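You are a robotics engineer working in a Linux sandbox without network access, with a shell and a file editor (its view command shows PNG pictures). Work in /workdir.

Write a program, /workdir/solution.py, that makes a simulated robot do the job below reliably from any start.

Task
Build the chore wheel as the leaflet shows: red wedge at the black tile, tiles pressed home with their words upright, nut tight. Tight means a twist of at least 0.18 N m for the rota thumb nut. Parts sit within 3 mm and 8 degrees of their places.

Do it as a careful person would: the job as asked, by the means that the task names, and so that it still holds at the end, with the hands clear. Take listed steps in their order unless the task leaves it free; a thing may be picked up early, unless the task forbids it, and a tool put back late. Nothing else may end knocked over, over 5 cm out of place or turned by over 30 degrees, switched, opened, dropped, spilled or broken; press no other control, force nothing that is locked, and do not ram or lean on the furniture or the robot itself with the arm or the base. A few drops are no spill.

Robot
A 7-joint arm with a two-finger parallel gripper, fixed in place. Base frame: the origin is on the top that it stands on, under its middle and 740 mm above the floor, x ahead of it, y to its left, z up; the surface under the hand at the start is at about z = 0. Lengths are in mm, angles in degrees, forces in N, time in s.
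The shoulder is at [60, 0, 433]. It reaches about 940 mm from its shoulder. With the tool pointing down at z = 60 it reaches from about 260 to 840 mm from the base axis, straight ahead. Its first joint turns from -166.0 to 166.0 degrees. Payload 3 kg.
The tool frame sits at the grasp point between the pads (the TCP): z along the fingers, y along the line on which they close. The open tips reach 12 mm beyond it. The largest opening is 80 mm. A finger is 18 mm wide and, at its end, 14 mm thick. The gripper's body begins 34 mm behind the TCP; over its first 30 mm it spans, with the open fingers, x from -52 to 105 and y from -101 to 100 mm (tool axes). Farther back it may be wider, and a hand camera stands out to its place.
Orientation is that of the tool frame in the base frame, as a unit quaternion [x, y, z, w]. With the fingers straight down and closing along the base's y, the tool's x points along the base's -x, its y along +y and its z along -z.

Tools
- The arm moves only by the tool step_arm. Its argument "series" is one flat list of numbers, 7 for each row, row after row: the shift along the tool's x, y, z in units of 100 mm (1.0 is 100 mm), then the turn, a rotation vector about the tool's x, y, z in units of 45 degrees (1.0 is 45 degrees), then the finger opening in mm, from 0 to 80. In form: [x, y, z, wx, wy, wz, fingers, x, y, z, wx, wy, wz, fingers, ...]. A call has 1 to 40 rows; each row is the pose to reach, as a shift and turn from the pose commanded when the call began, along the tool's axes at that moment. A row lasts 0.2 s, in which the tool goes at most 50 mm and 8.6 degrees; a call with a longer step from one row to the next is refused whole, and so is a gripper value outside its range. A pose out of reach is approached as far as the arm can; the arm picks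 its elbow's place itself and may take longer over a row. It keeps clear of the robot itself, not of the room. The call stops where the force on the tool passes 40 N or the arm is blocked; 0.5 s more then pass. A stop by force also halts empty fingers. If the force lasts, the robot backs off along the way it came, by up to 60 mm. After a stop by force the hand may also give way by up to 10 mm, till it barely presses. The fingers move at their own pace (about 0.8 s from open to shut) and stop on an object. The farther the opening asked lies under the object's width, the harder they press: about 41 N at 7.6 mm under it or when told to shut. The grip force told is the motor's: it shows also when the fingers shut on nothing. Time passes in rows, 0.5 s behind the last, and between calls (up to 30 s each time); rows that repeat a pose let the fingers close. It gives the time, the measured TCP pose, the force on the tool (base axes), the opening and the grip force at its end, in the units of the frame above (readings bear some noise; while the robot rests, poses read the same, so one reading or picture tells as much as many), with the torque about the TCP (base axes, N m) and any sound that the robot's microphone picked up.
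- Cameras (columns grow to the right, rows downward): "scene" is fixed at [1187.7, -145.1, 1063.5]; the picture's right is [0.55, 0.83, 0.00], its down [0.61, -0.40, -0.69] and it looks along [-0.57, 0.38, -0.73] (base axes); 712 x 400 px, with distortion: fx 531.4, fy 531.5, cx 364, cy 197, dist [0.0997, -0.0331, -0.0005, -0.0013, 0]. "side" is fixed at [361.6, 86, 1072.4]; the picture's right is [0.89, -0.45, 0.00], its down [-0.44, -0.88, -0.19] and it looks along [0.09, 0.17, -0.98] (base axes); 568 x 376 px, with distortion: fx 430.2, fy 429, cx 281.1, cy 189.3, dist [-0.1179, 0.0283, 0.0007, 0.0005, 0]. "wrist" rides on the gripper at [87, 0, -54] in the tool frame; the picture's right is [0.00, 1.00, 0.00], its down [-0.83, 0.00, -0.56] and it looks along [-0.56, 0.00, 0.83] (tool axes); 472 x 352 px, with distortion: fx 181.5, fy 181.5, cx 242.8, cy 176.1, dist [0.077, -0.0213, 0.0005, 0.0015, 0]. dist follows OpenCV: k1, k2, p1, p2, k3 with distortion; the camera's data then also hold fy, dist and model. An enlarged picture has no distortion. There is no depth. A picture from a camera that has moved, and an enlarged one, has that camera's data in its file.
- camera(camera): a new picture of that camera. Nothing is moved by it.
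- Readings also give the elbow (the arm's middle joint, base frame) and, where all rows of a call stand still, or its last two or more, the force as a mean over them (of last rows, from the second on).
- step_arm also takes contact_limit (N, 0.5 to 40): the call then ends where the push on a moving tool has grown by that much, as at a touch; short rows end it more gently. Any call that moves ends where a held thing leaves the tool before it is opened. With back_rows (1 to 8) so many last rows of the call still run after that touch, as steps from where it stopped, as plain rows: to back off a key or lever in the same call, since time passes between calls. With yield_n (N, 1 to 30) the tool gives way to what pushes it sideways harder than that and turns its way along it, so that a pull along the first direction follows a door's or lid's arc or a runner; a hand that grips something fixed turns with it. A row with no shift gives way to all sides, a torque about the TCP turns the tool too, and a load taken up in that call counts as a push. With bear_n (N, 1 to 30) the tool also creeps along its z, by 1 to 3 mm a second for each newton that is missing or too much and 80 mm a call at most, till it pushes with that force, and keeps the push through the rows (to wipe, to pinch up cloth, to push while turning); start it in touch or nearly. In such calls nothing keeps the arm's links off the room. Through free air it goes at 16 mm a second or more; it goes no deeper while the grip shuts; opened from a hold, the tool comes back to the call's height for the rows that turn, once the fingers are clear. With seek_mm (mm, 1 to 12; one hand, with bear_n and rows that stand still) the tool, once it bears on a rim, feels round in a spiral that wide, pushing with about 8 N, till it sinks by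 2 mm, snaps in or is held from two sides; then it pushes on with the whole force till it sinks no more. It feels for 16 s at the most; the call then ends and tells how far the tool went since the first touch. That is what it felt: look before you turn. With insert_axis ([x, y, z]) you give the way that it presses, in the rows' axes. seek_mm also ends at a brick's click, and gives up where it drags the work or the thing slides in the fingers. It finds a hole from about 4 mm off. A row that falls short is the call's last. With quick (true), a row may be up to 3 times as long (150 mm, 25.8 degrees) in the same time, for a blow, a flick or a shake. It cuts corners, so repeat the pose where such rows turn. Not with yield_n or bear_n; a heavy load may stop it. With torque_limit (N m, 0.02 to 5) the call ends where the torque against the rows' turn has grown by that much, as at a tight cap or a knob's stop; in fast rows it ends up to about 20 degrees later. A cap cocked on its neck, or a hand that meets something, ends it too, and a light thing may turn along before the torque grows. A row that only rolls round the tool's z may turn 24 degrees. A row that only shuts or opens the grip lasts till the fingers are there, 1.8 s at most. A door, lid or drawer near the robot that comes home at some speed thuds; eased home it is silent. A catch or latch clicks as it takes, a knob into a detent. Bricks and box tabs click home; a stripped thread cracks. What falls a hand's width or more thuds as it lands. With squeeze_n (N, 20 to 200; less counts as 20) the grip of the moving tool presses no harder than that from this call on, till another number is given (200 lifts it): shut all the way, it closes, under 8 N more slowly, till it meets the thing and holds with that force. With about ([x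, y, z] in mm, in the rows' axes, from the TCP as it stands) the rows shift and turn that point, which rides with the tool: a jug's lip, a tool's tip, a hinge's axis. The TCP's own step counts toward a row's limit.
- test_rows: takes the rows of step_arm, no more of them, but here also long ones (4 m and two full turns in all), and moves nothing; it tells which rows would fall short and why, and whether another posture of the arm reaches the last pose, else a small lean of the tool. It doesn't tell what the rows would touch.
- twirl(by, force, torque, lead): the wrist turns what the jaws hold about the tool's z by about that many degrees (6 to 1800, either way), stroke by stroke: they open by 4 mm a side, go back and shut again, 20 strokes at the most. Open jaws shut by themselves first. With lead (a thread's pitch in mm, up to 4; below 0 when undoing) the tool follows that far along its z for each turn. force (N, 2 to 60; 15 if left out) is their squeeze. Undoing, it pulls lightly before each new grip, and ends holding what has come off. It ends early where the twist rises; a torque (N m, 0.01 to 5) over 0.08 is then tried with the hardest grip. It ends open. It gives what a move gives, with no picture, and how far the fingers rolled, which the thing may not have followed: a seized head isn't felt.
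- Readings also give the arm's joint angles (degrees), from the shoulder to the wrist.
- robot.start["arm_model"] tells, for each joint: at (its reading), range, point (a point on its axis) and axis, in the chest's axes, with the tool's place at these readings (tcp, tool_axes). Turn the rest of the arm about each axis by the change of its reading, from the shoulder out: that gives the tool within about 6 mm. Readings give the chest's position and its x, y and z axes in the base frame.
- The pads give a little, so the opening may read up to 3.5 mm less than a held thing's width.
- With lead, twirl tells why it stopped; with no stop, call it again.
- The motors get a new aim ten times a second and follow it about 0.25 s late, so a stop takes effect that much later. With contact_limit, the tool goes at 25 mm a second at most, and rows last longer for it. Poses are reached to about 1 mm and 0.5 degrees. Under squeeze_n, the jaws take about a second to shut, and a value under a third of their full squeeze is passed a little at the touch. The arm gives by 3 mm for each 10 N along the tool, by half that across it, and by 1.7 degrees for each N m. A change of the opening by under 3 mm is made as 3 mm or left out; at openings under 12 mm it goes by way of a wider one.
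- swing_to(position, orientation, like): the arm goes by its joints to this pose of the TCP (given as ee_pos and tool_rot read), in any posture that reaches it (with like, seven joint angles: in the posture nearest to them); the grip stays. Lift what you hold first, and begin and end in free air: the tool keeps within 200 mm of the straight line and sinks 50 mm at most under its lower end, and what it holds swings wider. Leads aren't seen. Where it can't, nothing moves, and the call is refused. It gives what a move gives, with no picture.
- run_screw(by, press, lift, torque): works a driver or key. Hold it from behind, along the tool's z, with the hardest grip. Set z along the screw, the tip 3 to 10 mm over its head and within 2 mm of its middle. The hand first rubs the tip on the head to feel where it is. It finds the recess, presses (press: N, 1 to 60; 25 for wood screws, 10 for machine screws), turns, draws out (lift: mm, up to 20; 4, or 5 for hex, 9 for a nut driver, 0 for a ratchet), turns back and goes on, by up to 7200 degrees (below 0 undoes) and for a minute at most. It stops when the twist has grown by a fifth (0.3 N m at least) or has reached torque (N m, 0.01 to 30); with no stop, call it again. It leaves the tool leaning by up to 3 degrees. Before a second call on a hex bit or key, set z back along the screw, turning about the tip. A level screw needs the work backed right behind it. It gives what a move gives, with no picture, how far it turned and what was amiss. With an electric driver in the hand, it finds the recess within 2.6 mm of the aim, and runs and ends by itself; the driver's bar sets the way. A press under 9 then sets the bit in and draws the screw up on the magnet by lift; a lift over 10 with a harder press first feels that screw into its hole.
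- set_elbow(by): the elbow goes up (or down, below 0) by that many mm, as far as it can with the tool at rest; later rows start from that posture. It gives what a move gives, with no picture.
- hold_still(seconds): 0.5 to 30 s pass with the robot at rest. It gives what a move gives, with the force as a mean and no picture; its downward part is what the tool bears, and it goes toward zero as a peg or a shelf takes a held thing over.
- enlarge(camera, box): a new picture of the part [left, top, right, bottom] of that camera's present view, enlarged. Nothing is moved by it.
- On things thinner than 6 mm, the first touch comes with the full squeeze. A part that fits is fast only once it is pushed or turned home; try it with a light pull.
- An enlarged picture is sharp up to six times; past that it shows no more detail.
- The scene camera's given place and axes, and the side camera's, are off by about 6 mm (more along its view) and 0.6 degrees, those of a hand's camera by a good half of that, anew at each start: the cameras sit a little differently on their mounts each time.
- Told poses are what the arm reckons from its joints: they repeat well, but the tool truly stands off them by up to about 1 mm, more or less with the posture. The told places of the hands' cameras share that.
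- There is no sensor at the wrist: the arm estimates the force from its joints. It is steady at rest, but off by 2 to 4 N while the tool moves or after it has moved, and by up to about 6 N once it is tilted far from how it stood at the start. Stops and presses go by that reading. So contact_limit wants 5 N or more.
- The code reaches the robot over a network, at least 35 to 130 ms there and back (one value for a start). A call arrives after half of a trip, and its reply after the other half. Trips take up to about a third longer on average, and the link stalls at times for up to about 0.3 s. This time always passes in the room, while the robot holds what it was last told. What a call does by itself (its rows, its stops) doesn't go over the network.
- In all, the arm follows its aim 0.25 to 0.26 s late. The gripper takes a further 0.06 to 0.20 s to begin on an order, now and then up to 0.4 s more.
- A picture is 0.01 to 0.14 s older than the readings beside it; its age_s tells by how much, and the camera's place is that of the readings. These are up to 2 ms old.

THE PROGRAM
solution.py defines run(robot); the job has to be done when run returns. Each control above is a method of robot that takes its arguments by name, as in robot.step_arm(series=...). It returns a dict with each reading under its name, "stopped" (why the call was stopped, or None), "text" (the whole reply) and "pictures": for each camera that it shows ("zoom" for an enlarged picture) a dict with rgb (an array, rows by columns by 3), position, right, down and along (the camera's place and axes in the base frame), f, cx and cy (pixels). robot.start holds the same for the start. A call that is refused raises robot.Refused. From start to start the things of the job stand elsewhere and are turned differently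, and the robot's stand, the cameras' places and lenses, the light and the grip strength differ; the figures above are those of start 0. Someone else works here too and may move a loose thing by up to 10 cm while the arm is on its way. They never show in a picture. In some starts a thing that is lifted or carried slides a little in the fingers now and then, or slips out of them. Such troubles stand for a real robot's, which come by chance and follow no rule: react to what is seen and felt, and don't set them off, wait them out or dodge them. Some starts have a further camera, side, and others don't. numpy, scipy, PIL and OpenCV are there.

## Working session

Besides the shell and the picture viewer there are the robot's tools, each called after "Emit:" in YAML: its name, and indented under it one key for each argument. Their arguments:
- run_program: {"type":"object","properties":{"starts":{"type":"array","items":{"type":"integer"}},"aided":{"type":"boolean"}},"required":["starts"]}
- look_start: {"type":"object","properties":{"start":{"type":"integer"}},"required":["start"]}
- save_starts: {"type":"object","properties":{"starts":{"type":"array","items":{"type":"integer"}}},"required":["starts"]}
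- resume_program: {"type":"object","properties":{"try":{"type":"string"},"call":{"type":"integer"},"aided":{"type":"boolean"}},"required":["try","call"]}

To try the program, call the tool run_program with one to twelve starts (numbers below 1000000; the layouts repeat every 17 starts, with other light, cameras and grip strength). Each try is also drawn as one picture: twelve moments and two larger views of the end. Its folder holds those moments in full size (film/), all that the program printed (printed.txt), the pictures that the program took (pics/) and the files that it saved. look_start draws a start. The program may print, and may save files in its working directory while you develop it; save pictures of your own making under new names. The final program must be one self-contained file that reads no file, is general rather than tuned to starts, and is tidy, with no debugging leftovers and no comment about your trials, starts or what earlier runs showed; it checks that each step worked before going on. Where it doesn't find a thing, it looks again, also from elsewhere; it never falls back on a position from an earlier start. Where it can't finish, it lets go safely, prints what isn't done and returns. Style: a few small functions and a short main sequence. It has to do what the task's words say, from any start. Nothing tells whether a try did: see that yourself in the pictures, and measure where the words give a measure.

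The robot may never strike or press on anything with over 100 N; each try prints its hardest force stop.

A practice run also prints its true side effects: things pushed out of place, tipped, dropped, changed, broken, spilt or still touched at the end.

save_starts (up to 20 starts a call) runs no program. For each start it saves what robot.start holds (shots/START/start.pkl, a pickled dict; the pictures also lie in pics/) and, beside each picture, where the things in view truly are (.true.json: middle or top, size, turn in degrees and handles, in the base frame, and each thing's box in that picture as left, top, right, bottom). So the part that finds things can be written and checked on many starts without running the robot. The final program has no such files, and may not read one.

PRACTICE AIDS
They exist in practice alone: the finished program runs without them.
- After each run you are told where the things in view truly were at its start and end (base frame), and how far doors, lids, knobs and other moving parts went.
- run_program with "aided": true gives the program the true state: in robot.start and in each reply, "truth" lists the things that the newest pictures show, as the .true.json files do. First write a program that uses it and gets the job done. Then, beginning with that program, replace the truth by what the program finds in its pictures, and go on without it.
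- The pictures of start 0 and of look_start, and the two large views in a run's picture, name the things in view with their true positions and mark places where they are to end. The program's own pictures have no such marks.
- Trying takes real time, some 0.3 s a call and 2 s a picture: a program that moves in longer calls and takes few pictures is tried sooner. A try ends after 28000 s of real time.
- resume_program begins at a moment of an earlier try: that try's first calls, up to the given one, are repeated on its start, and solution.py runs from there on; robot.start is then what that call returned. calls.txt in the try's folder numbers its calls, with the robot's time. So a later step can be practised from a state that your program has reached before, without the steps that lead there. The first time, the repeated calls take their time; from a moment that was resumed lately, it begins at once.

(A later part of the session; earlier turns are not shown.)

```bash
cd /workdir && cat src/a_geom.py src/a2_parts.py src/c_arm.py
```

```text
"""Builds the chore wheel: tiles, spacer, disc, wedges, hub cap and thumb nut, in that order.

Poses are 4 x 4 matrices in the base frame (mm, degrees). A part's own frame lies in the
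middle of its underside, z up; the board's lies under its stud, a wedge's on the wheel's axis.
"""
import cv2
import numpy as np
from numpy.linalg import inv, norm
from scipy import ndimage
from scipy.spatial.transform import Rotation


class Trouble(Exception):
    """A step did not go as it should."""


# ---------------------------------------------------------------- poses

def frame(place=(0, 0, 0), axes=np.eye(3)):
    pose = np.eye(4)
    pose[:3, :3], pose[:3, 3] = axes, place
    return pose


def at(x=0, y=0, z=0, yaw=0):
    return frame((x, y, z), Rotation.from_euler("z", yaw, degrees=True).as_matrix())


def twist(six):
    """The pose for a shift and a rotation vector."""
    return frame(six[:3], Rotation.from_rotvec(six[3:], degrees=True).as_matrix())


def untwist(pose):
    return np.r_[pose[:3, 3], Rotation.from_matrix(pose[:3, :3]).as_rotvec(degrees=True)]


def tool_at(place, yaw, lean=0):
    """The tool pointing down; it leans, with its camera on the upper side, towards yaw."""
    return frame(place, Rotation.from_euler("ZY", [yaw, 180 + lean], degrees=True).as_matrix())


def apply(pose, points):
    return points @ pose[:3, :3].T + pose[:3, 3]


def between(a, b, share):
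    return a @ twist(untwist(inv(a) @ b) * share)


def gap(a, b):
    """Distance and angle between two poses."""
    six = untwist(inv(a) @ b)
    return norm(six[:3]), norm(six[3:])


def wrap(angle, period=360):
    return (angle + period / 2) % period - period / 2


def yaw_of(pose):
    return np.degrees(np.arctan2(-pose[0, 1], pose[1, 1]))


def tilt_of(pose):
    return np.degrees(np.arccos(min(1, abs(pose[2, 2]))))


# ---------------------------------------------------------------- shapes

def circle(radius, x=0, y=0, corners=36):
    angles = np.arange(corners) * 2 * np.pi / corners
    return np.c_[x + radius * np.cos(angles), y + radius * np.sin(angles)]


def oblong(width, depth, x=0, y=0, rounding=0):
    signs = np.array([[1, 1], [-1, 1], [-1, -1], [1, -1]])
    corners = signs * [width / 2 - rounding, depth / 2 - rounding] + [x, y]
    if not rounding:
        return corners
    ring = circle(rounding, corners=12)
    return np.array([corners[k] + ring[(3 * k + j) % 12] for k in range(4) for j in range(4)])


def side_normals(outline):
    sides = np.roll(outline, -1, 0) - outline
    return np.c_[sides[:, 1], -sides[:, 0], np.zeros(len(sides))] / norm(sides, axis=1)[:, None]


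class Shape:
    """Convex prisms, and points along the edges that a camera can see of them.

    An edge point holds its place, its direction, the normals of the two faces that meet
    there, whether it shows while both of them face the camera, and the size of its bevel.
    """

    def __init__(self, bevel=0):
        self.solids, self.edges, self.bevel = [], np.zeros((0, 14)), bevel

    def solid(self, outline, low, high):
        normals = side_normals(outline)
        self.solids.append((np.vstack([normals, [0, 0, 1], [0, 0, -1]]),
                            np.r_[(normals[:, :2] * outline).sum(1), high, -low]))
        return self

    def line(self, a, b, face, other, step, crease=False):
        count = max(1, round(norm(b - a) / step))
        points = a + (np.arange(count)[:, None] + 0.5) / count * (b - a)
        rest = np.r_[(b - a) / norm(b - a), face, other, crease, self.bevel * (np.dot(face, other) < 0.3)]
        self.edges = np.vstack([self.edges, np.c_[points, np.tile(rest, (count, 1))]])

    def rim(self, outline, z, up, step=2, hole=False, crease=False):
        normals = side_normals(outline) * (-1 if hole else 1)
        for a, b, normal in zip(outline, np.roll(outline, -1, 0), normals):
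            self.line(np.r_[a, z], np.r_[b, z], normal, [0, 0, up], step, crease)
        return self

    def prism(self, outline, low, high, step=2, crease=True):
        normals = side_normals(outline)
        for k, corner in enumerate(outline):
            self.line(np.r_[corner, low], np.r_[corner, high], normals[k], normals[k - 1], step)
        self.rim(outline, high, 1, step, crease=crease).rim(outline, low, -1, step)
        return self.solid(outline, low, high)

    def add(self, other, pose):
        for normals, offsets in other.solids:
            normals = normals @ pose[:3, :3].T
            self.solids.append((normals, offsets + normals @ pose[:3, 3]))
        vectors = [other.edges[:, k:k + 3] @ pose[:3, :3].T for k in (3, 6, 9)]
        moved = np.column_stack([apply(pose, other.edges[:, :3]), *vectors, other.edges[:, 12:]])
        self.edges = np.vstack([self.edges, moved])
        return self

    def distance(self, points):
        """About how far the nearest of the points is from the shape; below 0 inside it."""
        return min((points @ normals.T - offsets).max(1).min() for normals, offsets in self.solids)

    def hides(self, points, eye, margin):
        hidden = np.zeros(len(points), bool)
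        for normals, offsets in self.solids:
            slope = (eye - points) @ normals.T
            cut = (offsets + margin - points @ normals.T) / np.where(abs(slope) < 1e-9, 1e-9, slope)
            enters = np.where(slope <= -1e-9, cut, 0).max(1).clip(0)
            hidden |= enters < np.where(slope > -1e-9, cut, 1).min(1).clip(None, 1)
        return hidden

    def edges_seen_from(self, eye):
        """The places and directions of the edge points that show from there."""
        points, directions, face, other, crease, bevel = np.split(self.edges, [3, 6, 9, 12, 13], axis=1)
        first, second = (((eye - points) * normal).sum(1, keepdims=True) for normal in (face, other))
        shown = ((first * second < 0) | (first > 0) & (crease > 0))[:, 0]
        shown[shown] = ~self.hides(points[shown], eye, -0.3)
        inward = np.where(first * second > 0, (face + other) / 2, np.where(abs(first) > abs(second), face, other))
        return (points - bevel * inward)[shown], directions[shown]


BOARD_TOP, SOCKET_TOP, STUD_TOP = 18, 24, 82
SOCKETS = {"purple tile": (-94, -70), "green tile": (94, -70), "black tile": (0, 97)}
KNOB_RADIUS = 35.5


def board_shape():
    shape = Shape().prism(oblong(263.4, 243.4, 0, 20, 14), 0, BOARD_TOP, 7, crease=False)
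    for x, y in SOCKETS.values():
        for outline, hole in ((oblong(62.1, 30, x, y), False), (oblong(57.3, 25.5, x, y), True)):
            shape.rim(outline, SOCKET_TOP, 1, 3, hole).rim(outline, BOARD_TOP, -1, 3, hole)
        for side in (-1, 1):
            shape.solid(oblong(62.1, 2.25, x, y + side * 13.875), BOARD_TOP, SOCKET_TOP)
            shape.solid(oblong(2.4, 30, x + side * 29.85, y), BOARD_TOP, SOCKET_TOP)
    return shape.prism(circle(3.75, corners=24), BOARD_TOP, STUD_TOP - 0.5, 1.5, crease=False)


def disc_shape():
    shape = Shape().rim(circle(70, corners=72), 11.3, 1, 6, crease=True)
    shape.rim(circle(70, corners=72), 0, -1, 6).solid(circle(70), 0, 5.8)
    shape.rim(circle(66.2, corners=72), 11.3, 1, 6, hole=True, crease=True)
    for yaw in (0, 120, 240):
        shape.prism(oblong(3, 52, 0, -40) @ at(yaw=yaw)[:2, :2].T, 5.8, 11.2, 3)
    shape.prism(circle(14.05, corners=24), 5.8, 38.2)
    return shape.rim(circle(4.25, corners=16), 38.2, 1, hole=True, crease=True)


def wedge_shape():
    angles = np.radians(np.linspace(31.3, 148.7, 13))
    outline = np.vstack([65.55 * np.c_[np.cos(angles), np.sin(angles)], [-22.8, 14.85], [22.8, 14.85]])
    return Shape().prism(outline, 0, 10).prism(circle(6.6, 0, KNOB_RADIUS, 20), 10, 26)


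def round_shape(radius, height, hole=0):
    shape = Shape().prism(circle(radius), 0, height)
    return shape.rim(circle(hole, corners=24), height, 1, hole=True, crease=True) if hole else shape


def hand_boxes(opening):
    """Fingers, palm, back plate, camera and wrist: width, depth, x, y, low, high in tool axes."""
    fingers = [box for side in (-1, 1) for box in (
        (18, 14.5, 0, side * (opening / 2 + 7.25), -6, 12),
        (20, 14, 0, side * (opening / 2 + 14), -14, -6),
        (21, 16, 0, side * (opening / 2 + 19), -34, -14))]
    return fingers + [(42, 200, 0, 0, -55, -34), (62, 204, 0, 0, -130, -55), (24, 38, -40, 0, -98, -58),
                      (16, 30, 82, 0, -84, -57), (24, 30, 101, 0, -78, -46), (92, 92, 0, 0, -290, -130)]


def hand_points(opening):
    grids = []
    for width, depth, x, y, low, high in hand_boxes(opening):
        spans = (x - width / 2, x + width / 2), (y - depth / 2, y + depth / 2), (low, high)
        step = 4.5 if depth < 20 else 12 if low > -140 else 40
        ticks = [np.linspace(a, b, int((b - a) / step) + 2) for a, b in spans]
        grids.append(np.stack(np.meshgrid(*ticks), -1).reshape(-1, 3))
    return np.vstack(grids)


def hand_shape(opening):
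    shape = Shape()
    for width, depth, x, y, low, high in hand_boxes(opening)[:7]:
        shape.solid(oblong(width, depth, x, y), low, high)
    return shape


SHOULDER = np.array([60, 0])
STAND = Shape().solid(oblong(347, 347, -26.5, 43.5), 68, 100).solid(circle(72, *SHOULDER, 16), 100, 500)
LEAFLET = Shape().add(Shape().solid(oblong(560, 200, 0, 100), 0, 310), twist([0, 165, 0, -29, 0, 0]))


# ---------------------------------------------------------------- the kit

class Look:
    """How a thing looks from above: its shape, the height of its face, its colour (hue, how far that
    may stray, least and most saturation), the turn after which it is the same again (0 for any),
    and the word on its face with the height of the letters."""

    def __init__(self, shape, face, colour, period=360, word=None):
        self.shape, self.face, self.colour, self.period, self.word = shape, face, colour, period, word

    def corners(self, margin=0):
        points = self.shape.edges[:, :3]
        spans = zip(points.min(0) - margin, points.max(0) + margin)
        return np.stack(np.meshgrid(*spans), -1).reshape(-1, 3)


class Part(Look):
    """seat: its place on the board; entry: how far above that it begins to fit; tips: how high above
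    its underside the finger tips stay; grips: (yaw, width) pairs; handle: where it is gripped."""

    def __init__(self, look, seat, entry, tips, grips, handle=(0, 0)):
        super().__init__(*look)
        self.seat, self.entry, self.tips, self.grips, self.handle = seat, entry, tips, grips, handle


def all_round(width, step=15):
    return [(yaw, width) for yaw in range(0, 360, step)]


def tile(name, colour, word):
    look = Shape(0.55).prism(oblong(56, 24), 0, 18, 1.5), 18, colour, 360, word
    return Part(look, at(*SOCKETS[name], BOARD_TOP), 6, 9.5, [(90, 56), (270, 56), (0, 24), (180, 24)])


def wedge(yaw, colour):
    grips = [(turn, 13) for turn in (90, 270, 65, 115, 245, 295)]
    return Part((wedge_shape(), 10, colour), at(z=33, yaw=yaw), 6, 12, grips, (0, KNOB_RADIUS))


def grey(saturation):
    return 0, 180, 0, saturation


BOARD = Look(board_shape(), BOARD_TOP, grey(0.42))
NUT_SHAPE = Shape().prism(circle(14.5), 4, 16).prism(circle(8), 0, 4, 6)
PARTS = {
    "purple tile": tile("purple tile", (270, 30, 0.25, 1), ("BATH", 12.5)),
    "green tile": tile("green tile", (112, 35, 0.3, 1), ("FLOORS", 8.3)),
    "black tile": tile("black tile", grey(0.5), ("BINS", 14)),
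    "spacer": Part((round_shape(20.1, 10, 4.35), 10, grey(0.35), 0), at(z=BOARD_TOP), 64, 1.5, all_round(40)),
    "disc": Part((disc_shape(), 11.3, (32, 14, 0.45, 1), 120), at(z=28), 54, 20, all_round(28, 30)),
    "blue wedge": wedge(120, (211, 18, 0.5, 1)),
    "yellow wedge": wedge(-120, (50, 12, 0.65, 1)),
    "red wedge": wedge(0, (2, 16, 0.5, 1)),
    "cap": Part((round_shape(21.5, 26, 4.4), 26, (44, 16, 0.4, 1), 0), at(z=45), 21, 16.5, all_round(43)),
    "nut": Part((NUT_SHAPE, 16, grey(0.45), 0), at(z=71), 11, 4, all_round(30)),
}


# ---------------------------------------------------------------- the arm

OVERLOOK, SIGHT = 300, 230
PITCH, SNUG, TIGHT = 1.25, 0.15, 0.22


def raised(pose, by):
    return at(z=by) @ pose


def backed(pose, by):
    return pose @ at(z=-by)


def polar(pose):
    """Radius, bearing and height about the shoulder, and the tool's yaw within the wrist's range."""
    x, y = pose[:2, 3] - SHOULDER
    bearing = np.degrees(np.arctan2(y, x))
    return np.array([np.hypot(x, y), bearing, pose[2, 3], bearing + 45 + wrap(yaw_of(pose) - bearing - 45)])


def straight(start, *goals, step=30):
    way = [start]
    for goal in goals:
        distance, angle = gap(way[-1], goal)
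        count = int(max(distance / step, angle / 7)) + 1
        way += [between(way[-1], goal, k / count) for k in range(1, count + 1)]
    return way[1:]


def arc(a, b):
    """An eased way round the robot's base from a to b."""
    start, end = polar(a), polar(b)
    leans = [frame(axes=(at(yaw=-yaw_of(pose)) @ pose)[:3, :3]) for pose in (a, b)]
    turn = abs(end[3] - start[3]) + gap(*leans)[1]
    count = int(max(gap(a, b)[0] / 24, turn / 5.2)) + 2
    way = []
    for time in np.arange(1, count + 1) / count:
        share = time - 0.4 * np.sin(2 * np.pi * time) / (2 * np.pi)
        radius, bearing, height, yaw = start + share * (end - start)
        way.append(at(*SHOULDER + radius * at(yaw=bearing)[:2, 0], height, yaw) @ between(*leans, share))
    return way


def way_up(pose, height):
    """Up from a pose near the table, and out from whatever the tool leans under."""
    way = [raised(pose, 10)]
    if tilt_of(pose) > 10 and STAND.distance(raised(pose, 85 - pose[2, 3])[None, :3, 3]) < 130 > pose[2, 3] + 30:
        way.append(backed(way[-1], 60))
    radius, bearing, low, _ = polar(way[-1])
    outward = at(*max(0, 350 - radius) * at(yaw=bearing)[:2, 0] * (height > 180 and tilt_of(pose) < 10))
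    return way + [raised(way[-1], max(min(height, 165) - low, 0)), outward @ raised(way[-1], max(height - low, 0))]


def route(start, goal, height):
    """Up to the height, round to the goal, and down."""
    out, back = ([pose] if pose[2, 3] > height - 25 else way_up(pose, height) for pose in (start, goal))
    return straight(start, *out) + arc(out[-1], back[-1]) + straight(*back[::-1], goal)


class Arm:
    """Moves in the base frame, and pictures of the hand's camera."""

    def __init__(self, robot):
        self.robot, self.opening, self.heard = robot, 80, ""
        self.read(robot.start)
        self.aim = self.pose
        self.lens = robot.start["pictures"]["wrist"]
        self.camera = inv(self.pose) @ View(self.lens).pose

    def read(self, reply):
        self.reply, self.width = reply, reply["width"]
        self.pose = frame(reply["ee_pos"], Rotation.from_quat(reply["tool_rot"]).as_matrix())
        self.heard += "".join(line for line in reply["text"].splitlines() if line.startswith("heard"))
        return reply

    def rows(self, way):
        series, last = [], np.zeros(3)
        for pose in way:
            six = untwist(inv(self.aim) @ pose)
            axis = six[3:] / (norm(six[3:]) + 1e-9)
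            last = min((six[3:] + turn * axis for turn in (0, -360, 360)), key=lambda same: norm(same - last))
            series += [*(six[:3] / 100).tolist(), *(last / 45).tolist(), float(self.opening)]
        return series

    def reaches(self, way):
        kept = way[::-max(3, len(way) // 40 + 1)][::-1]
        try:
            return "every row is in reach" in self.robot.test_rows(series=self.rows(kept))["text"]
        except self.robot.Refused:
            return False

    def follow(self, way, settle=3, **options):
        """Runs through the poses and lets the arm settle; tells why it stopped early, if it did."""
        poses = straight(self.aim, *way, step=45) + way[-1:] * settle
        for first in range(0, len(poses), 40):
            part = poses[first:first + 40]
            stopped = self.read(self.robot.step_arm(series=self.rows(part), **options))["stopped"]
            self.aim = self.pose if stopped or "bear_n" in options else part[-1]
            if stopped and "left the tool" in stopped:
                raise Trouble("it slipped out of the fingers")
            if stopped:
                return stopped

    def go(self, way, within=3):
        """A move through free air."""
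        for _ in range(3):
            stopped = self.follow(way)
            if stopped:
                raise Trouble(stopped)
            self.aim = between(self.aim, self.pose, 1 if gap(self.aim, self.pose)[0] > 1.2 else 0.4)
            miss = gap(self.pose, way[-1])[0]
            if miss < within:
                return
            if miss > 25:
                break
            way = way[-1:]
        if miss > 4:
            raise Trouble("the arm fell short")

    def feel(self, target, step=3, limit=7):
        """Goes straight towards the target, slowly, till it is there or a touch holds it up."""
        for _ in range(6):
            before = self.pose
            stopped = self.follow(straight(self.aim, target, step=step), settle=0, contact_limit=limit)
            if not stopped or gap(before, self.pose)[0] < 1:
                break

    def grip(self, opening, **options):
        self.opening = min(opening, 80)
        self.follow([self.aim], settle=1, **options)

    def travel(self, goal, height=130, within=3):
        self.go(route(self.aim, goal, max(height, min(self.aim[2, 3], OVERLOOK) if self.aim[2, 3] > 250 else 0)), within)

    def unwind(self):
        """Rises, and swings wrist and elbow back into their easy posture, with the tool pointing down."""
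        self.go(straight(self.aim, *way_up(self.aim, 165)), within=25)
        radius, bearing, height, _ = polar(self.aim)
        goal = tool_at((*SHOULDER + np.clip(radius, 320, 620) * at(yaw=bearing)[:2, 0], min(height, 220)), bearing)
        turn = Rotation.from_matrix(goal[:3, :3]).as_quat()
        self.read(self.robot.swing_to(position=goal[:3, 3].tolist(), orientation=turn.tolist(),
                                      like=[float(bearing), 15, 0, 140, 0, 25, 0]))
        self.aim = self.pose

    def twirl(self, by, torque):
        """Turns the nut in the jaws; tells whether the twist has risen to the torque."""
        self.read(self.robot.twirl(by=by, force=15, torque=torque, lead=PITCH))
        self.aim, self.opening = self.pose, self.width
        return "rose to the torque" in self.reply["text"]

    def overlook(self, spot, side=0):
        """A picture of the table round the spot from high above, or None if the arm cannot get there."""
        stances = [(0, 28), (80, 28), (150, 28), (-70, 28)]
        for turn, lean in stances[side % 4:] + stances[:side % 4] + [(0, 0)]:
            tool = tool_at((0, 0, 0), polar(frame(spot))[1] + turn, lean)
            eye = tool @ self.camera
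            sight = eye[:3, :3] @ [0, -0.15, 1]
            tool[:3, 3] = spot + sight / sight[2] * (OVERLOOK - spot[2] + eye[2, 3]) - eye[:3, 3]
            if STAND.distance(apply(tool, hand_points(80))) > 40 and self.reaches(route(self.aim, tool, OVERLOOK)):
                self.travel(tool, OVERLOOK, within=10)
                return self.look(spot + np.c_[circle(SIGHT, corners=8), np.zeros(8)])

    def look(self, points=None):
        """An enlarged picture of the hand's camera that takes in the points, or nearly all it sees."""
        size = np.array(self.lens["rgb"].shape[1::-1])
        low, high = np.zeros(2), size * [1, 0.84]
        if points is not None:
            pixels = project(self.lens, apply(inv(self.pose @ self.camera), points))
            low, high = pixels.min(0).clip(0, size), pixels.max(0).clip(0, size)
        half = size * np.clip(((high - low) / size).max(), 1 / 6, 0.84) / 2
        middle = ((low + high) / 2).clip(half, size - half)
        reply = self.robot.enlarge(camera="wrist", box=[int(v) for v in (*middle - half, *middle + half)])
        view = View(reply["pictures"]["zoom"], [(hand_shape(self.width + 2.5), self.pose), (STAND, np.eye(4))])
        view.pose = self.pose @ self.camera
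        return view
```

```bash
cd /workdir && cat src/d_job.py src/e_main.py
```

```text
# ---------------------------------------------------------------- what is where

FINDING_ORDER = sorted(PARTS, key=lambda name: (name in ("black tile", "nut"), name != "disc"))
SEARCH_SPOTS = [(x, y) for y in (10, -170, 130) for x in (-270, 270, 0)]
LEVELS = 3, BOARD_TOP, 38
WHEEL = "spacer", "disc", "wedge", "cap", "nut"


def pivot_at(pose, point):
    return frame(apply(pose, np.array(point, float)))


class World:
    """What is known of the board, the wheel's spin on it, and the loose, held and built parts."""

    def __init__(self, arm):
        self.arm, self.board, self.leaflet, self.spin = arm, None, None, 0
        self.loose, self.last_seen, self.built, self.held = {}, {}, [], None

    def seat(self, name):
        return self.board @ at(yaw=0 if "tile" in name else self.spin) @ PARTS[name].seat

    def assembly(self, *kinds):
        """The board with all that is built on it, or just the built things of these kinds."""
        shape = Shape().add(BOARD.shape, np.eye(4)) if not kinds or "board" in kinds else Shape()
        for name in self.built:
            if not kinds or name.split()[-1] in kinds:
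                shape.add(PARTS[name].shape, inv(self.board) @ self.seat(name))
        return shape

    def clearance(self, tool, opening, skip):
        """The room between the hand and all that is known, but for one loose part."""
        points = apply(tool, hand_points(opening))
        things = [(self.assembly(), self.board), (LEAFLET, self.leaflet)]
        things += [(PARTS[name].shape, pose) for name, pose in self.loose.items() if name != skip]
        rooms = [shape.distance(apply(inv(pose), points)) for shape, pose in things]
        return min(STAND.distance(points) - 4, 8 * (points[:, 2].min() + 0.5), *rooms)

    def height(self, name):
        """How far the held part's underside is above its seat, at its highest."""
        underside = PARTS[name].corners()
        underside = underside[underside[:, 2] < 1] * (PARTS[name].period == 360)
        return apply(inv(self.seat(name)) @ self.arm.pose @ self.held, underside)[:, 2].max()

    # ------------------------------------------------------------ the board

    def board_spots(self):
        """Where to look for the board: where it was, where the fixed cameras suggest, and all round."""
        if self.board is not None:
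            yield self.board[:3, 3] * [1, 1, 0]
        view = View(self.arm.robot.camera(camera="scene")["pictures"]["scene"])
        guesses = [refine([view], BOARD.shape, guess, [4, 4, 5, 0.3, 0.3, 2])
                   for _, guess in sightings(view, BOARD, np.array([200, 0, 0]), 900, 4)]
        for pose, _ in sorted(guesses, key=lambda guess: -guess[1])[:3]:
            yield pose[:3, 3] * [1, 1, 0]
        for bearing in (0, 35, -35, 70, -70):
            yield np.r_[SHOULDER, 0] + 450 * at(yaw=bearing)[:3, 0]

    def find_board(self, name=None):
        for side, spot in enumerate(self.board_spots()):
            view = self.arm.overlook(spot, side)
            for _, guess in sightings(view, BOARD, spot, 300, 2.5) if view else []:
                pose, support = refine([view], self.assembly("board", "tile"), guess, [4, 4, 3, 0.2, 0.2, 2],
                                       blockers=self.in_hand(name) + [(self.assembly(*WHEEL), guess)])
                if support > 0.6:
                    old = np.eye(4) if self.board is None else self.board
                    self.board = at(*pose[:2, 3], old[2, 3], yaw_of(pose) - yaw_of(old)) @ frame(axes=old[:3, :3])
                    self.leaflet = self.board if self.leaflet is None else self.leaflet
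                    return self.see_wheel([view], name, range(-60, 61, 15))
        raise Trouble("the board was not found")

    def calibrate(self):
        """Finds the board's exact pose and the camera's true place on the hand, from several sides."""
        arm, views = self.arm, []
        bearing = polar(self.board)[1]
        for turn, lean, height in ((0, 25, 190), (-75, 5, 190), (-20, 0, 115), (70, 10, 130), (150, 5, 170)):
            arm.travel(tool_at(self.board[:3, 3] + [0, 0, height], bearing + turn, lean))
            views.append(arm.look())

        def poses_for(values):
            board = self.board @ twist(values[:6])
            return [view.pose @ inv(view.pose @ twist(values[6:])) @ board for view in views]

        values, support = fit(views, BOARD.shape, poses_for, [4, 4, 0.25, 0.05, 0.05, 1, 3, 3, 4, 0.3, 0.3, 0.3],
                              shares=(1, 0.6, 0.3, 0.15, 0, 0, 0))
        if support < 0.55:
            raise Trouble("the board was not made out")
        self.board, arm.camera = self.board @ twist(values[:6]), arm.camera @ twist(values[6:])

    def in_hand(self, name):
        return [] if self.held is None else [(PARTS[name].shape, self.arm.pose @ self.held)]

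    def see_wheel(self, views, name, turns=(0,)):
        """Measures the wheel's spin; gives the shift by which it sits off the stud's axis."""
        if "disc" not in self.built:
            return np.eye(4)
        wheel, middle = self.assembly("disc", "wedge"), pivot_at(self.board, (0, 0, 40))
        blockers = self.in_hand(name) + [(self.assembly("cap", "nut"), self.board)]
        fits = [refine(views, wheel, self.board @ at(yaw=turn), [0.4, 0.4, 0.4, 0.2, 0.2, 6], middle, blockers)
                for turn in turns]
        pose, _ = max(fits, key=lambda one: one[1] - gap(self.board, one[0])[1] / 1000)
        turn = yaw_of(inv(self.board) @ pose)
        self.spin += turn
        return pose @ inv(self.board @ at(yaw=turn))

    def see_board(self, name, views):
        """Measures the board anew, most of all at this part's seat; gives what see_wheel gives."""
        part = PARTS[name]
        blockers = self.in_hand(name) + [(self.assembly(*WHEEL), self.board)]
        board, support = refine(views, self.assembly("board", "tile"), self.board, [3, 3, 1, 0.15, 0.15, 1.5],
                                pivot_at(self.seat(name), (*part.handle, part.entry)), blockers)
        if support < 0.5:
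            raise Trouble("the board is not where it was")
        self.board = board
        return self.see_wheel(views, name)

    # ------------------------------------------------------------ the parts

    def recognise(self, name, guess, doubt):
        """Takes a close look for a loose part near the guess; notes its pose and gives the view if it is there."""
        part = PARTS[name]
        view = self.arm.look(apply(guess, part.corners(4 * doubt)))
        middle = guess @ at(*part.handle, part.face)
        pose, support = refine([view], part.shape, guess, [doubt, doubt, 0.8, 0.1, 0.1, 4], middle)
        if support < 0.68:
            tipped, rival = refine([view], part.shape, guess, [doubt, doubt, 6, 8, 8, 4], middle)
            pose, support = (tipped, rival) if rival > support + 0.12 else (pose, support)
        if part.word:
            pose = max((pose, pose @ at(yaw=180)), key=lambda way: likeness_at(view, part, way))
        self.loose.pop(name, None)
        if support > (0.4 if part.word else 0.55) and likeness_at(view, part, pose) > 0.58:
            self.loose[name], self.last_seen[name] = pose, apply(pose, np.r_[part.handle, 0])
            return view

    def could_lie(self, name, pose):
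        """Whether the part would rest on something there, and clear of all else."""
        middle = pose @ at(*PARTS[name].handle, 6)
        things = [(PARTS[other].shape, place) for other, place in self.loose.items()] + [(self.assembly(), self.board)]
        room, behind = (min(shape.distance((inv(place) @ middle)[None, :3, 3]) for shape, place in some)
                        for some in (things, [(LEAFLET, self.leaflet @ at(0, 25)), (LEAFLET, self.leaflet @ at(0, 200))]))
        return min(room, behind) > 0 and (pose[2, 3] < 10 or room < 20)

    def survey(self, spot, side=0, wanted=None):
        """Looks down on the spot and notes the loose parts that lie round it."""
        view = self.arm.overlook(spot * [1, 1, 0], side)
        if view is None:
            return
        self.loose = {name: pose for name, pose in self.loose.items() if norm(self.last_seen[name] - spot) > 130}
        for name in FINDING_ORDER:
            for level in LEVELS if name == wanted else LEVELS[:1]:
                if name not in self.loose and name not in self.built:
                    any(score > 0.55 and self.could_lie(name, guess) and self.recognise(name, guess, 2.5)
                        for score, guess in sightings(view, PARTS[name], np.r_[spot[:2], level], SIGHT, 1.5))

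    def find(self, name):
        """Looks for a loose part where it was last seen, and then all round the board."""
        spots = [apply(self.board, np.array([x, y, 0])) for x, y in SEARCH_SPOTS]
        near = self.last_seen.get(name, self.board[:3, 3])
        for side, spot in enumerate([near, near] + sorted(spots, key=lambda spot: norm(spot - near))):
            if name not in self.loose:
                self.survey(spot, side, name)
        if name not in self.loose:
            raise Trouble("it was not found")

    def see_held(self, name):
        """Measures how the part sits in the fingers: as it did, unless it fits much better elsewhere."""
        arm, part = self.arm, PARTS[name]
        if arm.width < 5:
            raise Trouble("it is not in the fingers")
        guess, blockers = arm.pose @ self.held, [(self.assembly(), self.board)]
        for margin in (7, 25):
            views = [arm.look(apply(guess, part.corners(margin)))]
            (pose, support), (slid, rival) = (refine(views, part.shape, guess, spreads, arm.pose, blockers) for spreads in (
                [0.4, 0.8, 0.4, 0.5, 0.7, 0.7], margin * np.array([0.25, 0.1, 0.3, 0.15, 0.5, 0.5])))
            if max(support, rival) > (0.6 if margin < 10 else 0.5):
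                self.held = inv(arm.pose) @ (slid if rival > support + 0.07 else pose)
                return
        raise Trouble("it was not made out in the fingers")

    def see_seat(self, name):
        """Measures the board in a wide and a close picture of the part's seat; gives the wheel's shift and the views."""
        part, seat = PARTS[name], self.seat(name)
        points = PARTS["disc"].corners(4) if "wedge" in name else part.corners(15)
        views = [self.arm.look(), self.arm.look(np.vstack([apply(raised(seat, z), points) for z in (0, part.entry)]))]
        return self.see_board(name, views), views

    def sits(self, name, height=0, within=2.2):
        """Looks, from two sides if in doubt, whether the part sits that high above its seat."""
        part, views = PARTS[name], []
        for _ in range(2):
            _, bearing, level, yaw = polar(self.arm.aim)
            if views or level > 240:
                self.arm.travel(tool_at((*self.last_seen[name][:2], 150), bearing + (100 if yaw < bearing + 40 else -20)))
            views += self.see_seat(name)[1]
            guess = raised(self.seat(name), height)
            middle = guess @ at(*part.handle)
            pose, support = refine(views, part.shape, guess, [1, 1, min(within, 4), 3, 3, 3], middle, [(self.assembly(), self.board)])
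            off = untwist(inv(middle) @ pose @ at(*part.handle))
            true = norm(off[3:5]) < 6 and abs(off[5]) < 5 if part.period else norm(off[3:5]) < 9
            if support > 0.5 and norm(off[:2]) < 2.6 and abs(off[2]) < within and true:
                return True
        return False


# ---------------------------------------------------------------- the job

CARRY_HEIGHT, TRIES = 100, 7
NUT_RESTS = [(100, 55), (-100, 55), (100, 105), (-100, 105)]


def strain(tool):
    """How awkward the wrist's turn is at this pose of the tool."""
    _, bearing, _, yaw = polar(tool)
    return max(0, abs(yaw - bearing - 45) - 100) / 10 + abs(wrap(yaw - bearing)) / 200


def grasp_on(part, yaw, lean=0):
    drop = 12 * np.cos(np.radians(lean)) + 8.3 * np.sin(np.radians(lean))
    return tool_at((*part.handle, part.tips + drop), yaw, lean)


class Job(World):
    """The steps of the assembly."""

    def __init__(self, arm):
        super().__init__(arm)
        self.taken_from, self.failures, self.felt_home = None, 0, False

    def set_up(self):
        self.find_board()
        self.calibrate()
        for x, y in SEARCH_SPOTS[:2]:
            self.survey(apply(self.board, np.array([x, y, 0])))

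    # ------------------------------------------------------------ picking up

    def grasp_cost(self, name, grasp, width):
        part, start = PARTS[name], self.loose[name]
        room = self.clearance(start @ grasp, width + 10, name)
        eyes = [(tool @ self.arm.camera)[:3, 3] for tool in (start @ grasp, way_up(start @ grasp, 110)[-1])]
        near, far = (STAND.hides(apply(start, part.corners()), eye, 0).mean() for eye in eyes)
        cost = tilt_of(grasp) / 20 + strain(start @ grasp) + max(0, 8 - room) / 2 + near + 8 * far
        cost += 6 * (name == "nut" and tilt_of(grasp) > 1)
        if part.period == 360:
            goal = self.seat(name) @ grasp
            cost += strain(goal) / 2 + 10 * (self.clearance(goal, width + 8, name) < 0)
            cost += width / 8 * (abs(wrap(yaw_of(grasp) - 90, 180)) > 1)
        return cost if room > 0 else np.inf

    def choose_grasp(self, name):
        """The tool's pose on the part and the part's width there: clear of all else, and within reach."""
        part = PARTS[name]
        options = [(grasp_on(part, yaw, lean), width) for yaw, width in part.grips
                   for lean in ((42, 47) if name == "spacer" else (0, 20, 33, 40, 47))]
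        costs = np.array([self.grasp_cost(name, *option) for option in options])
        for grasp, width in (options[k] for k in np.argsort(costs) if costs[k] < np.inf):
            way = route(self.arm.aim, self.loose[name] @ grasp, 130)
            if part.period == 360:
                way += route(way[-1], self.seat(name) @ grasp, 130)
            if self.arm.reaches(way):
                return grasp, width
        del self.loose[name]
        raise Trouble("there is no way to take hold of it")

    def pick(self, name):
        arm, part = self.arm, PARTS[name]
        arm.opening = 80
        self.find(name)
        expected, (grasp, width) = self.loose[name], self.choose_grasp(name)
        arm.travel(way_up(expected @ grasp, 110)[-1])
        view = self.recognise(name, expected, 4)
        if view is None or max(gap(expected @ grasp, self.loose[name] @ grasp)) > 12:
            raise Trouble("it is not where it was")
        pose, arm.opening = self.loose.pop(name), width + 11
        arm.go(straight(arm.aim, backed(pose @ grasp, 55), backed(pose @ grasp, 25), step=15))
        arm.feel(pose @ grasp, 4)
        arm.follow([arm.aim], settle=2)
        if gap(arm.pose, pose @ grasp)[0] > 4:
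            raise Trouble("the fingers met something")
        pose, _ = refine([view, arm.look(apply(pose, part.corners(7)))], part.shape, pose, [1, 1, 0.6, 0.1, 0.1, 1])
        arm.grip(0)
        if abs(arm.width - width + 1) > 4:
            raise Trouble("the fingers missed it")
        self.held, self.taken_from, self.failures = inv(arm.pose) @ pose, pose, 0
        self.felt_home, arm.heard = False, ""

    def let_go(self, rise=60):
        arm = self.arm
        arm.grip(arm.width + 10)
        self.held = None
        arm.follow([raised(arm.aim, 4)], settle=0)
        arm.go([raised(arm.aim, rise - 4)], within=12)
        arm.grip(80)

    def put_down(self, name, place):
        """Sets the held part down there, by touch."""
        goal = place @ inv(self.held)
        self.arm.travel(raised(goal, 15))
        self.arm.feel(raised(goal, -8), 1.5)
        self.let_go(60 if STAND.distance(raised(goal, 60)[None, :3, 3]) > 110 else 8)
        self.loose[name], self.last_seen[name] = place, place[:3, 3]

    # ------------------------------------------------------------ putting in place

    def choose_place(self, name, places):
        """The best of the places, and the turn that the part's symmetry allows, to bring the held part to."""
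        options = [(place, at(yaw=turn)) for place in places for turn in np.arange(0, 360, PARTS[name].period or 15)]

        def cost(option):
            goal = option[0] @ option[1] @ inv(self.held)
            away = abs(wrap(yaw_of(goal) - yaw_of(self.leaflet) - 90)) if tilt_of(goal) > 10 else 180
            return strain(goal) + max(0, 6 - self.clearance(goal, self.arm.width + 8, name)) / 2 + max(0, 80 - away) / 40

        for place, turn in sorted(options, key=cost):
            goal = place @ turn @ inv(self.held)
            hover = raised(goal, CARRY_HEIGHT - place[2, 3])
            if self.arm.reaches(route(self.arm.aim, hover, hover[2, 3]) + straight(hover, goal)):
                return place, turn
        raise Trouble("there is no way to its place")

    def bring(self, name):
        """Carries the held part to just above where it begins to fit."""
        arm, part, play = self.arm, PARTS[name], np.eye(4)
        _, turn = self.choose_place(name, [self.seat(name)])
        out = 5 if "wedge" in name else 0

        def tool(height, out=0):
            return play @ self.seat(name) @ at(0, out, height) @ turn @ inv(self.held)

        high = tool(CARRY_HEIGHT - part.seat[2, 3], out)
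        arm.travel(high, high[2, 3])
        play = self.see_board(name, [arm.look()])
        if part.period == 360:
            arm.go(straight(arm.aim, tool(part.entry + 28, out), step=15))
        self.see_held(name)
        play, _ = self.see_seat(name)
        low, self.last_seen[name] = tool(part.entry + 6, out), apply(self.seat(name), np.r_[part.handle, 0])
        arm.go(straight(arm.aim, low, step=10) + straight(low, tool(part.entry + 3), step=2), within=0.45)

    def sink(self, name, to, step, limit):
        self.arm.feel(raised(self.arm.pose, to - self.height(name)), step, limit)

    def insert(self, name):
        """Lowers the held part into its seat, feeling for the way in where it catches."""
        arm, part = self.arm, PARTS[name]
        self.sink(name, part.entry - 6, 1.2, 7)
        self.see_held(name)
        if self.height(name) > part.entry - 2.2:
            arm.follow([arm.aim], settle=1, bear_n=9, seek_mm=3, insert_axis=(-arm.pose[2, :3]).tolist())
            self.see_held(name)
        if self.height(name) > 6:
            self.sink(name, 4, 4, 12)
        self.sink(name, -3, 1.5, 9)
        if self.height(name) > 5:
            raise Trouble("it does not go in")

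    def press(self):
        """Pushes down till the tile snaps home; tells whether it has."""
        arm = self.arm
        for limit in (22, 34):
            if "snap" not in arm.heard:
                arm.follow(straight(arm.aim, raised(arm.aim, -16), step=1.2), contact_limit=limit)
        return "snap" in arm.heard

    def press_with_tips(self, name):
        arm = self.arm
        arm.grip(0)
        arm.go([tool_at(apply(self.seat(name), np.array([0, 0, PARTS[name].face + 20])), yaw_of(arm.aim))])
        self.press()
        self.let_go()

    def fit_in(self, name):
        self.bring(name)
        self.insert(name)
        self.felt_home = "tile" not in name or self.press()
        self.let_go()

    # ------------------------------------------------------------ the wheel and its nut

    def straighten_wheel(self, within):
        """Turns the wheel by the red wedge's knob till that wedge is at the black tile."""
        arm, red = self.arm, PARTS["red wedge"]
        for _ in range(3):
            if abs(self.spin) < within:
                return
            seat = self.seat("red wedge")
            grasp = min((raised(grasp_on(red, yaw), 2) for yaw in (90, 270)), key=lambda grasp: strain(seat @ grasp))
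            arm.opening = 26
            arm.travel(raised(seat @ grasp, 50))
            self.see_seat("red wedge")
            arm.feel(self.seat("red wedge") @ grasp, 3)
            arm.grip(0)
            spins = np.linspace(self.spin, 0, int(abs(self.spin) / 2) + 2)
            arm.follow([self.board @ at(yaw=spin) @ red.seat @ grasp for spin in spins], contact_limit=12)
            self.spin = yaw_of(inv(self.board) @ arm.pose @ inv(grasp))
            self.let_go()
            self.see_seat("red wedge")
        if abs(self.spin) > 7:
            raise Trouble("the wheel does not turn into place")

    def screw_on(self):
        """Sets the held nut on the stud and turns it down till it is snug."""
        if tilt_of(self.held) > 8:
            place, turn = self.choose_place("nut", [self.board @ at(x, y, BOARD_TOP) for x, y in NUT_RESTS])
            self.put_down("nut", place @ turn)
            self.pick("nut")
        self.bring("nut")
        self.sink("nut", 6, 1.2, 7)
        self.run_down()

    def run_down(self):
        arm, self.held = self.arm, None
        for _ in range(4):
            self.felt_home = arm.twirl(1080, SNUG)
            if self.felt_home or arm.width < 35:
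                break
        arm.unwind()

    def reach_for_nut(self, height=0):
        """Lowers the open jaws round the nut on the stud."""
        arm, grasp = self.arm, raised(grasp_on(PARTS["nut"], polar(self.board)[1] - yaw_of(self.board)), height)
        arm.opening = 44
        arm.travel(raised(self.seat("nut") @ grasp, 50))
        self.see_seat("nut")
        arm.go(straight(arm.aim, raised(self.seat("nut") @ grasp, 20), step=15))
        arm.feel(self.seat("nut") @ grasp)

    def tighten(self, name):
        """Turns the snug nut tight and a little on, with a grip too light to strip it, and tries its twist."""
        arm = self.arm
        self.reach_for_nut()
        snug = arm.twirl(60, TIGHT)
        arm.grip(0, squeeze_n=32)
        arm.follow([arm.aim @ at(yaw=turn) for turn in range(2, 13, 2)])
        arm.grip(44)
        tight = snug and arm.twirl(60, TIGHT)
        arm.unwind()
        if not (tight and self.sits(name) and abs(self.spin) < 8):
            raise Trouble("it is not tight with the wheel in place")

    # ------------------------------------------------------------ the steps, and trying again

    def is_home(self, name):
        """Whether a part let go at its seat sits there; a tile gets the press, the nut the turns that it lacks."""
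        seat = apply(self.seat(name), np.r_[PARTS[name].handle, 0])
        if self.held is not None or norm((self.last_seen.get(name, np.inf) - seat)[:2]) > 40:
            return False
        if self.felt_home and self.sits(name):
            return True
        if name == "nut" and self.sits(name, 5, 7):
            self.reach_for_nut(5)
            self.run_down()
        elif "tile" in name and self.sits(name, 1, 3.5):
            self.press_with_tips(name)
        elif self.felt_home or name == "nut" or "tile" in name:
            return False
        return self.sits(name)

    def add(self, name):
        if self.is_home(name):
            return self.built.append(name)
        if self.held is None:
            if name == "nut":
                self.straighten_wheel(3)
            self.pick(name)
        self.screw_on() if name == "nut" else self.fit_in(name)
        if not self.is_home(name):
            raise Trouble("it does not sit in its place")
        self.built.append(name)

    def back_out(self, name):
        """Comes clear of the work, and notes whether the part is still in the fingers."""
        arm = self.arm
        arm.follow([arm.aim], settle=2)
        if self.held is not None:
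            pose = arm.pose @ self.held
            self.last_seen[name] = apply(pose, np.r_[PARTS[name].handle, 0])
            if arm.width < 5:
                self.held = None
            elif gap(pose, self.board)[0] < 160 and pose[2, 3] < CARRY_HEIGHT:
                arm.feel(raised(arm.pose, CARRY_HEIGHT - pose[2, 3]), 5, 15)
        if self.held is None and arm.opening == 0:
            arm.grip(arm.width + 10)

    def recover(self, name):
        self.back_out(name)
        self.failures += 1
        if self.held is not None and self.failures > 1:
            self.put_down(name, self.taken_from)
            del self.loose[name]
        self.arm.unwind()
        self.find_board(name)

    def keep_trying(self, step, *name):
        for attempt in range(TRIES):
            try:
                if attempt and name:
                    self.recover(*name)
                return step(*name)
            except (Trouble, self.arm.robot.Refused) as trouble:
                print(*name or ["setting up"], "-", trouble)
        raise Trouble("gave up")

    def stand_clear(self):
        """Sets down what is still held and takes the hand up out of the way."""
        name = next((name for name in PARTS if name not in self.built), None)
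        self.back_out(name)
        if self.held is not None:
            self.put_down(name, self.taken_from)
        self.arm.unwind()


def run(robot):
    job = Job(Arm(robot))
    try:
        job.keep_trying(job.set_up)
        for name in PARTS:
            job.keep_trying(job.add, name)
        job.keep_trying(job.tighten, "nut")
        print("The chore wheel is built and its nut is tight.")
    except (Trouble, robot.Refused) as trouble:
        print(f"Not done ({trouble}):", ", ".join(name for name in PARTS if name not in job.built) or "tightening the nut")
    try:
        job.stand_clear()
    except (Trouble, robot.Refused) as trouble:
        print("The hand could not be taken clear:", trouble)
```

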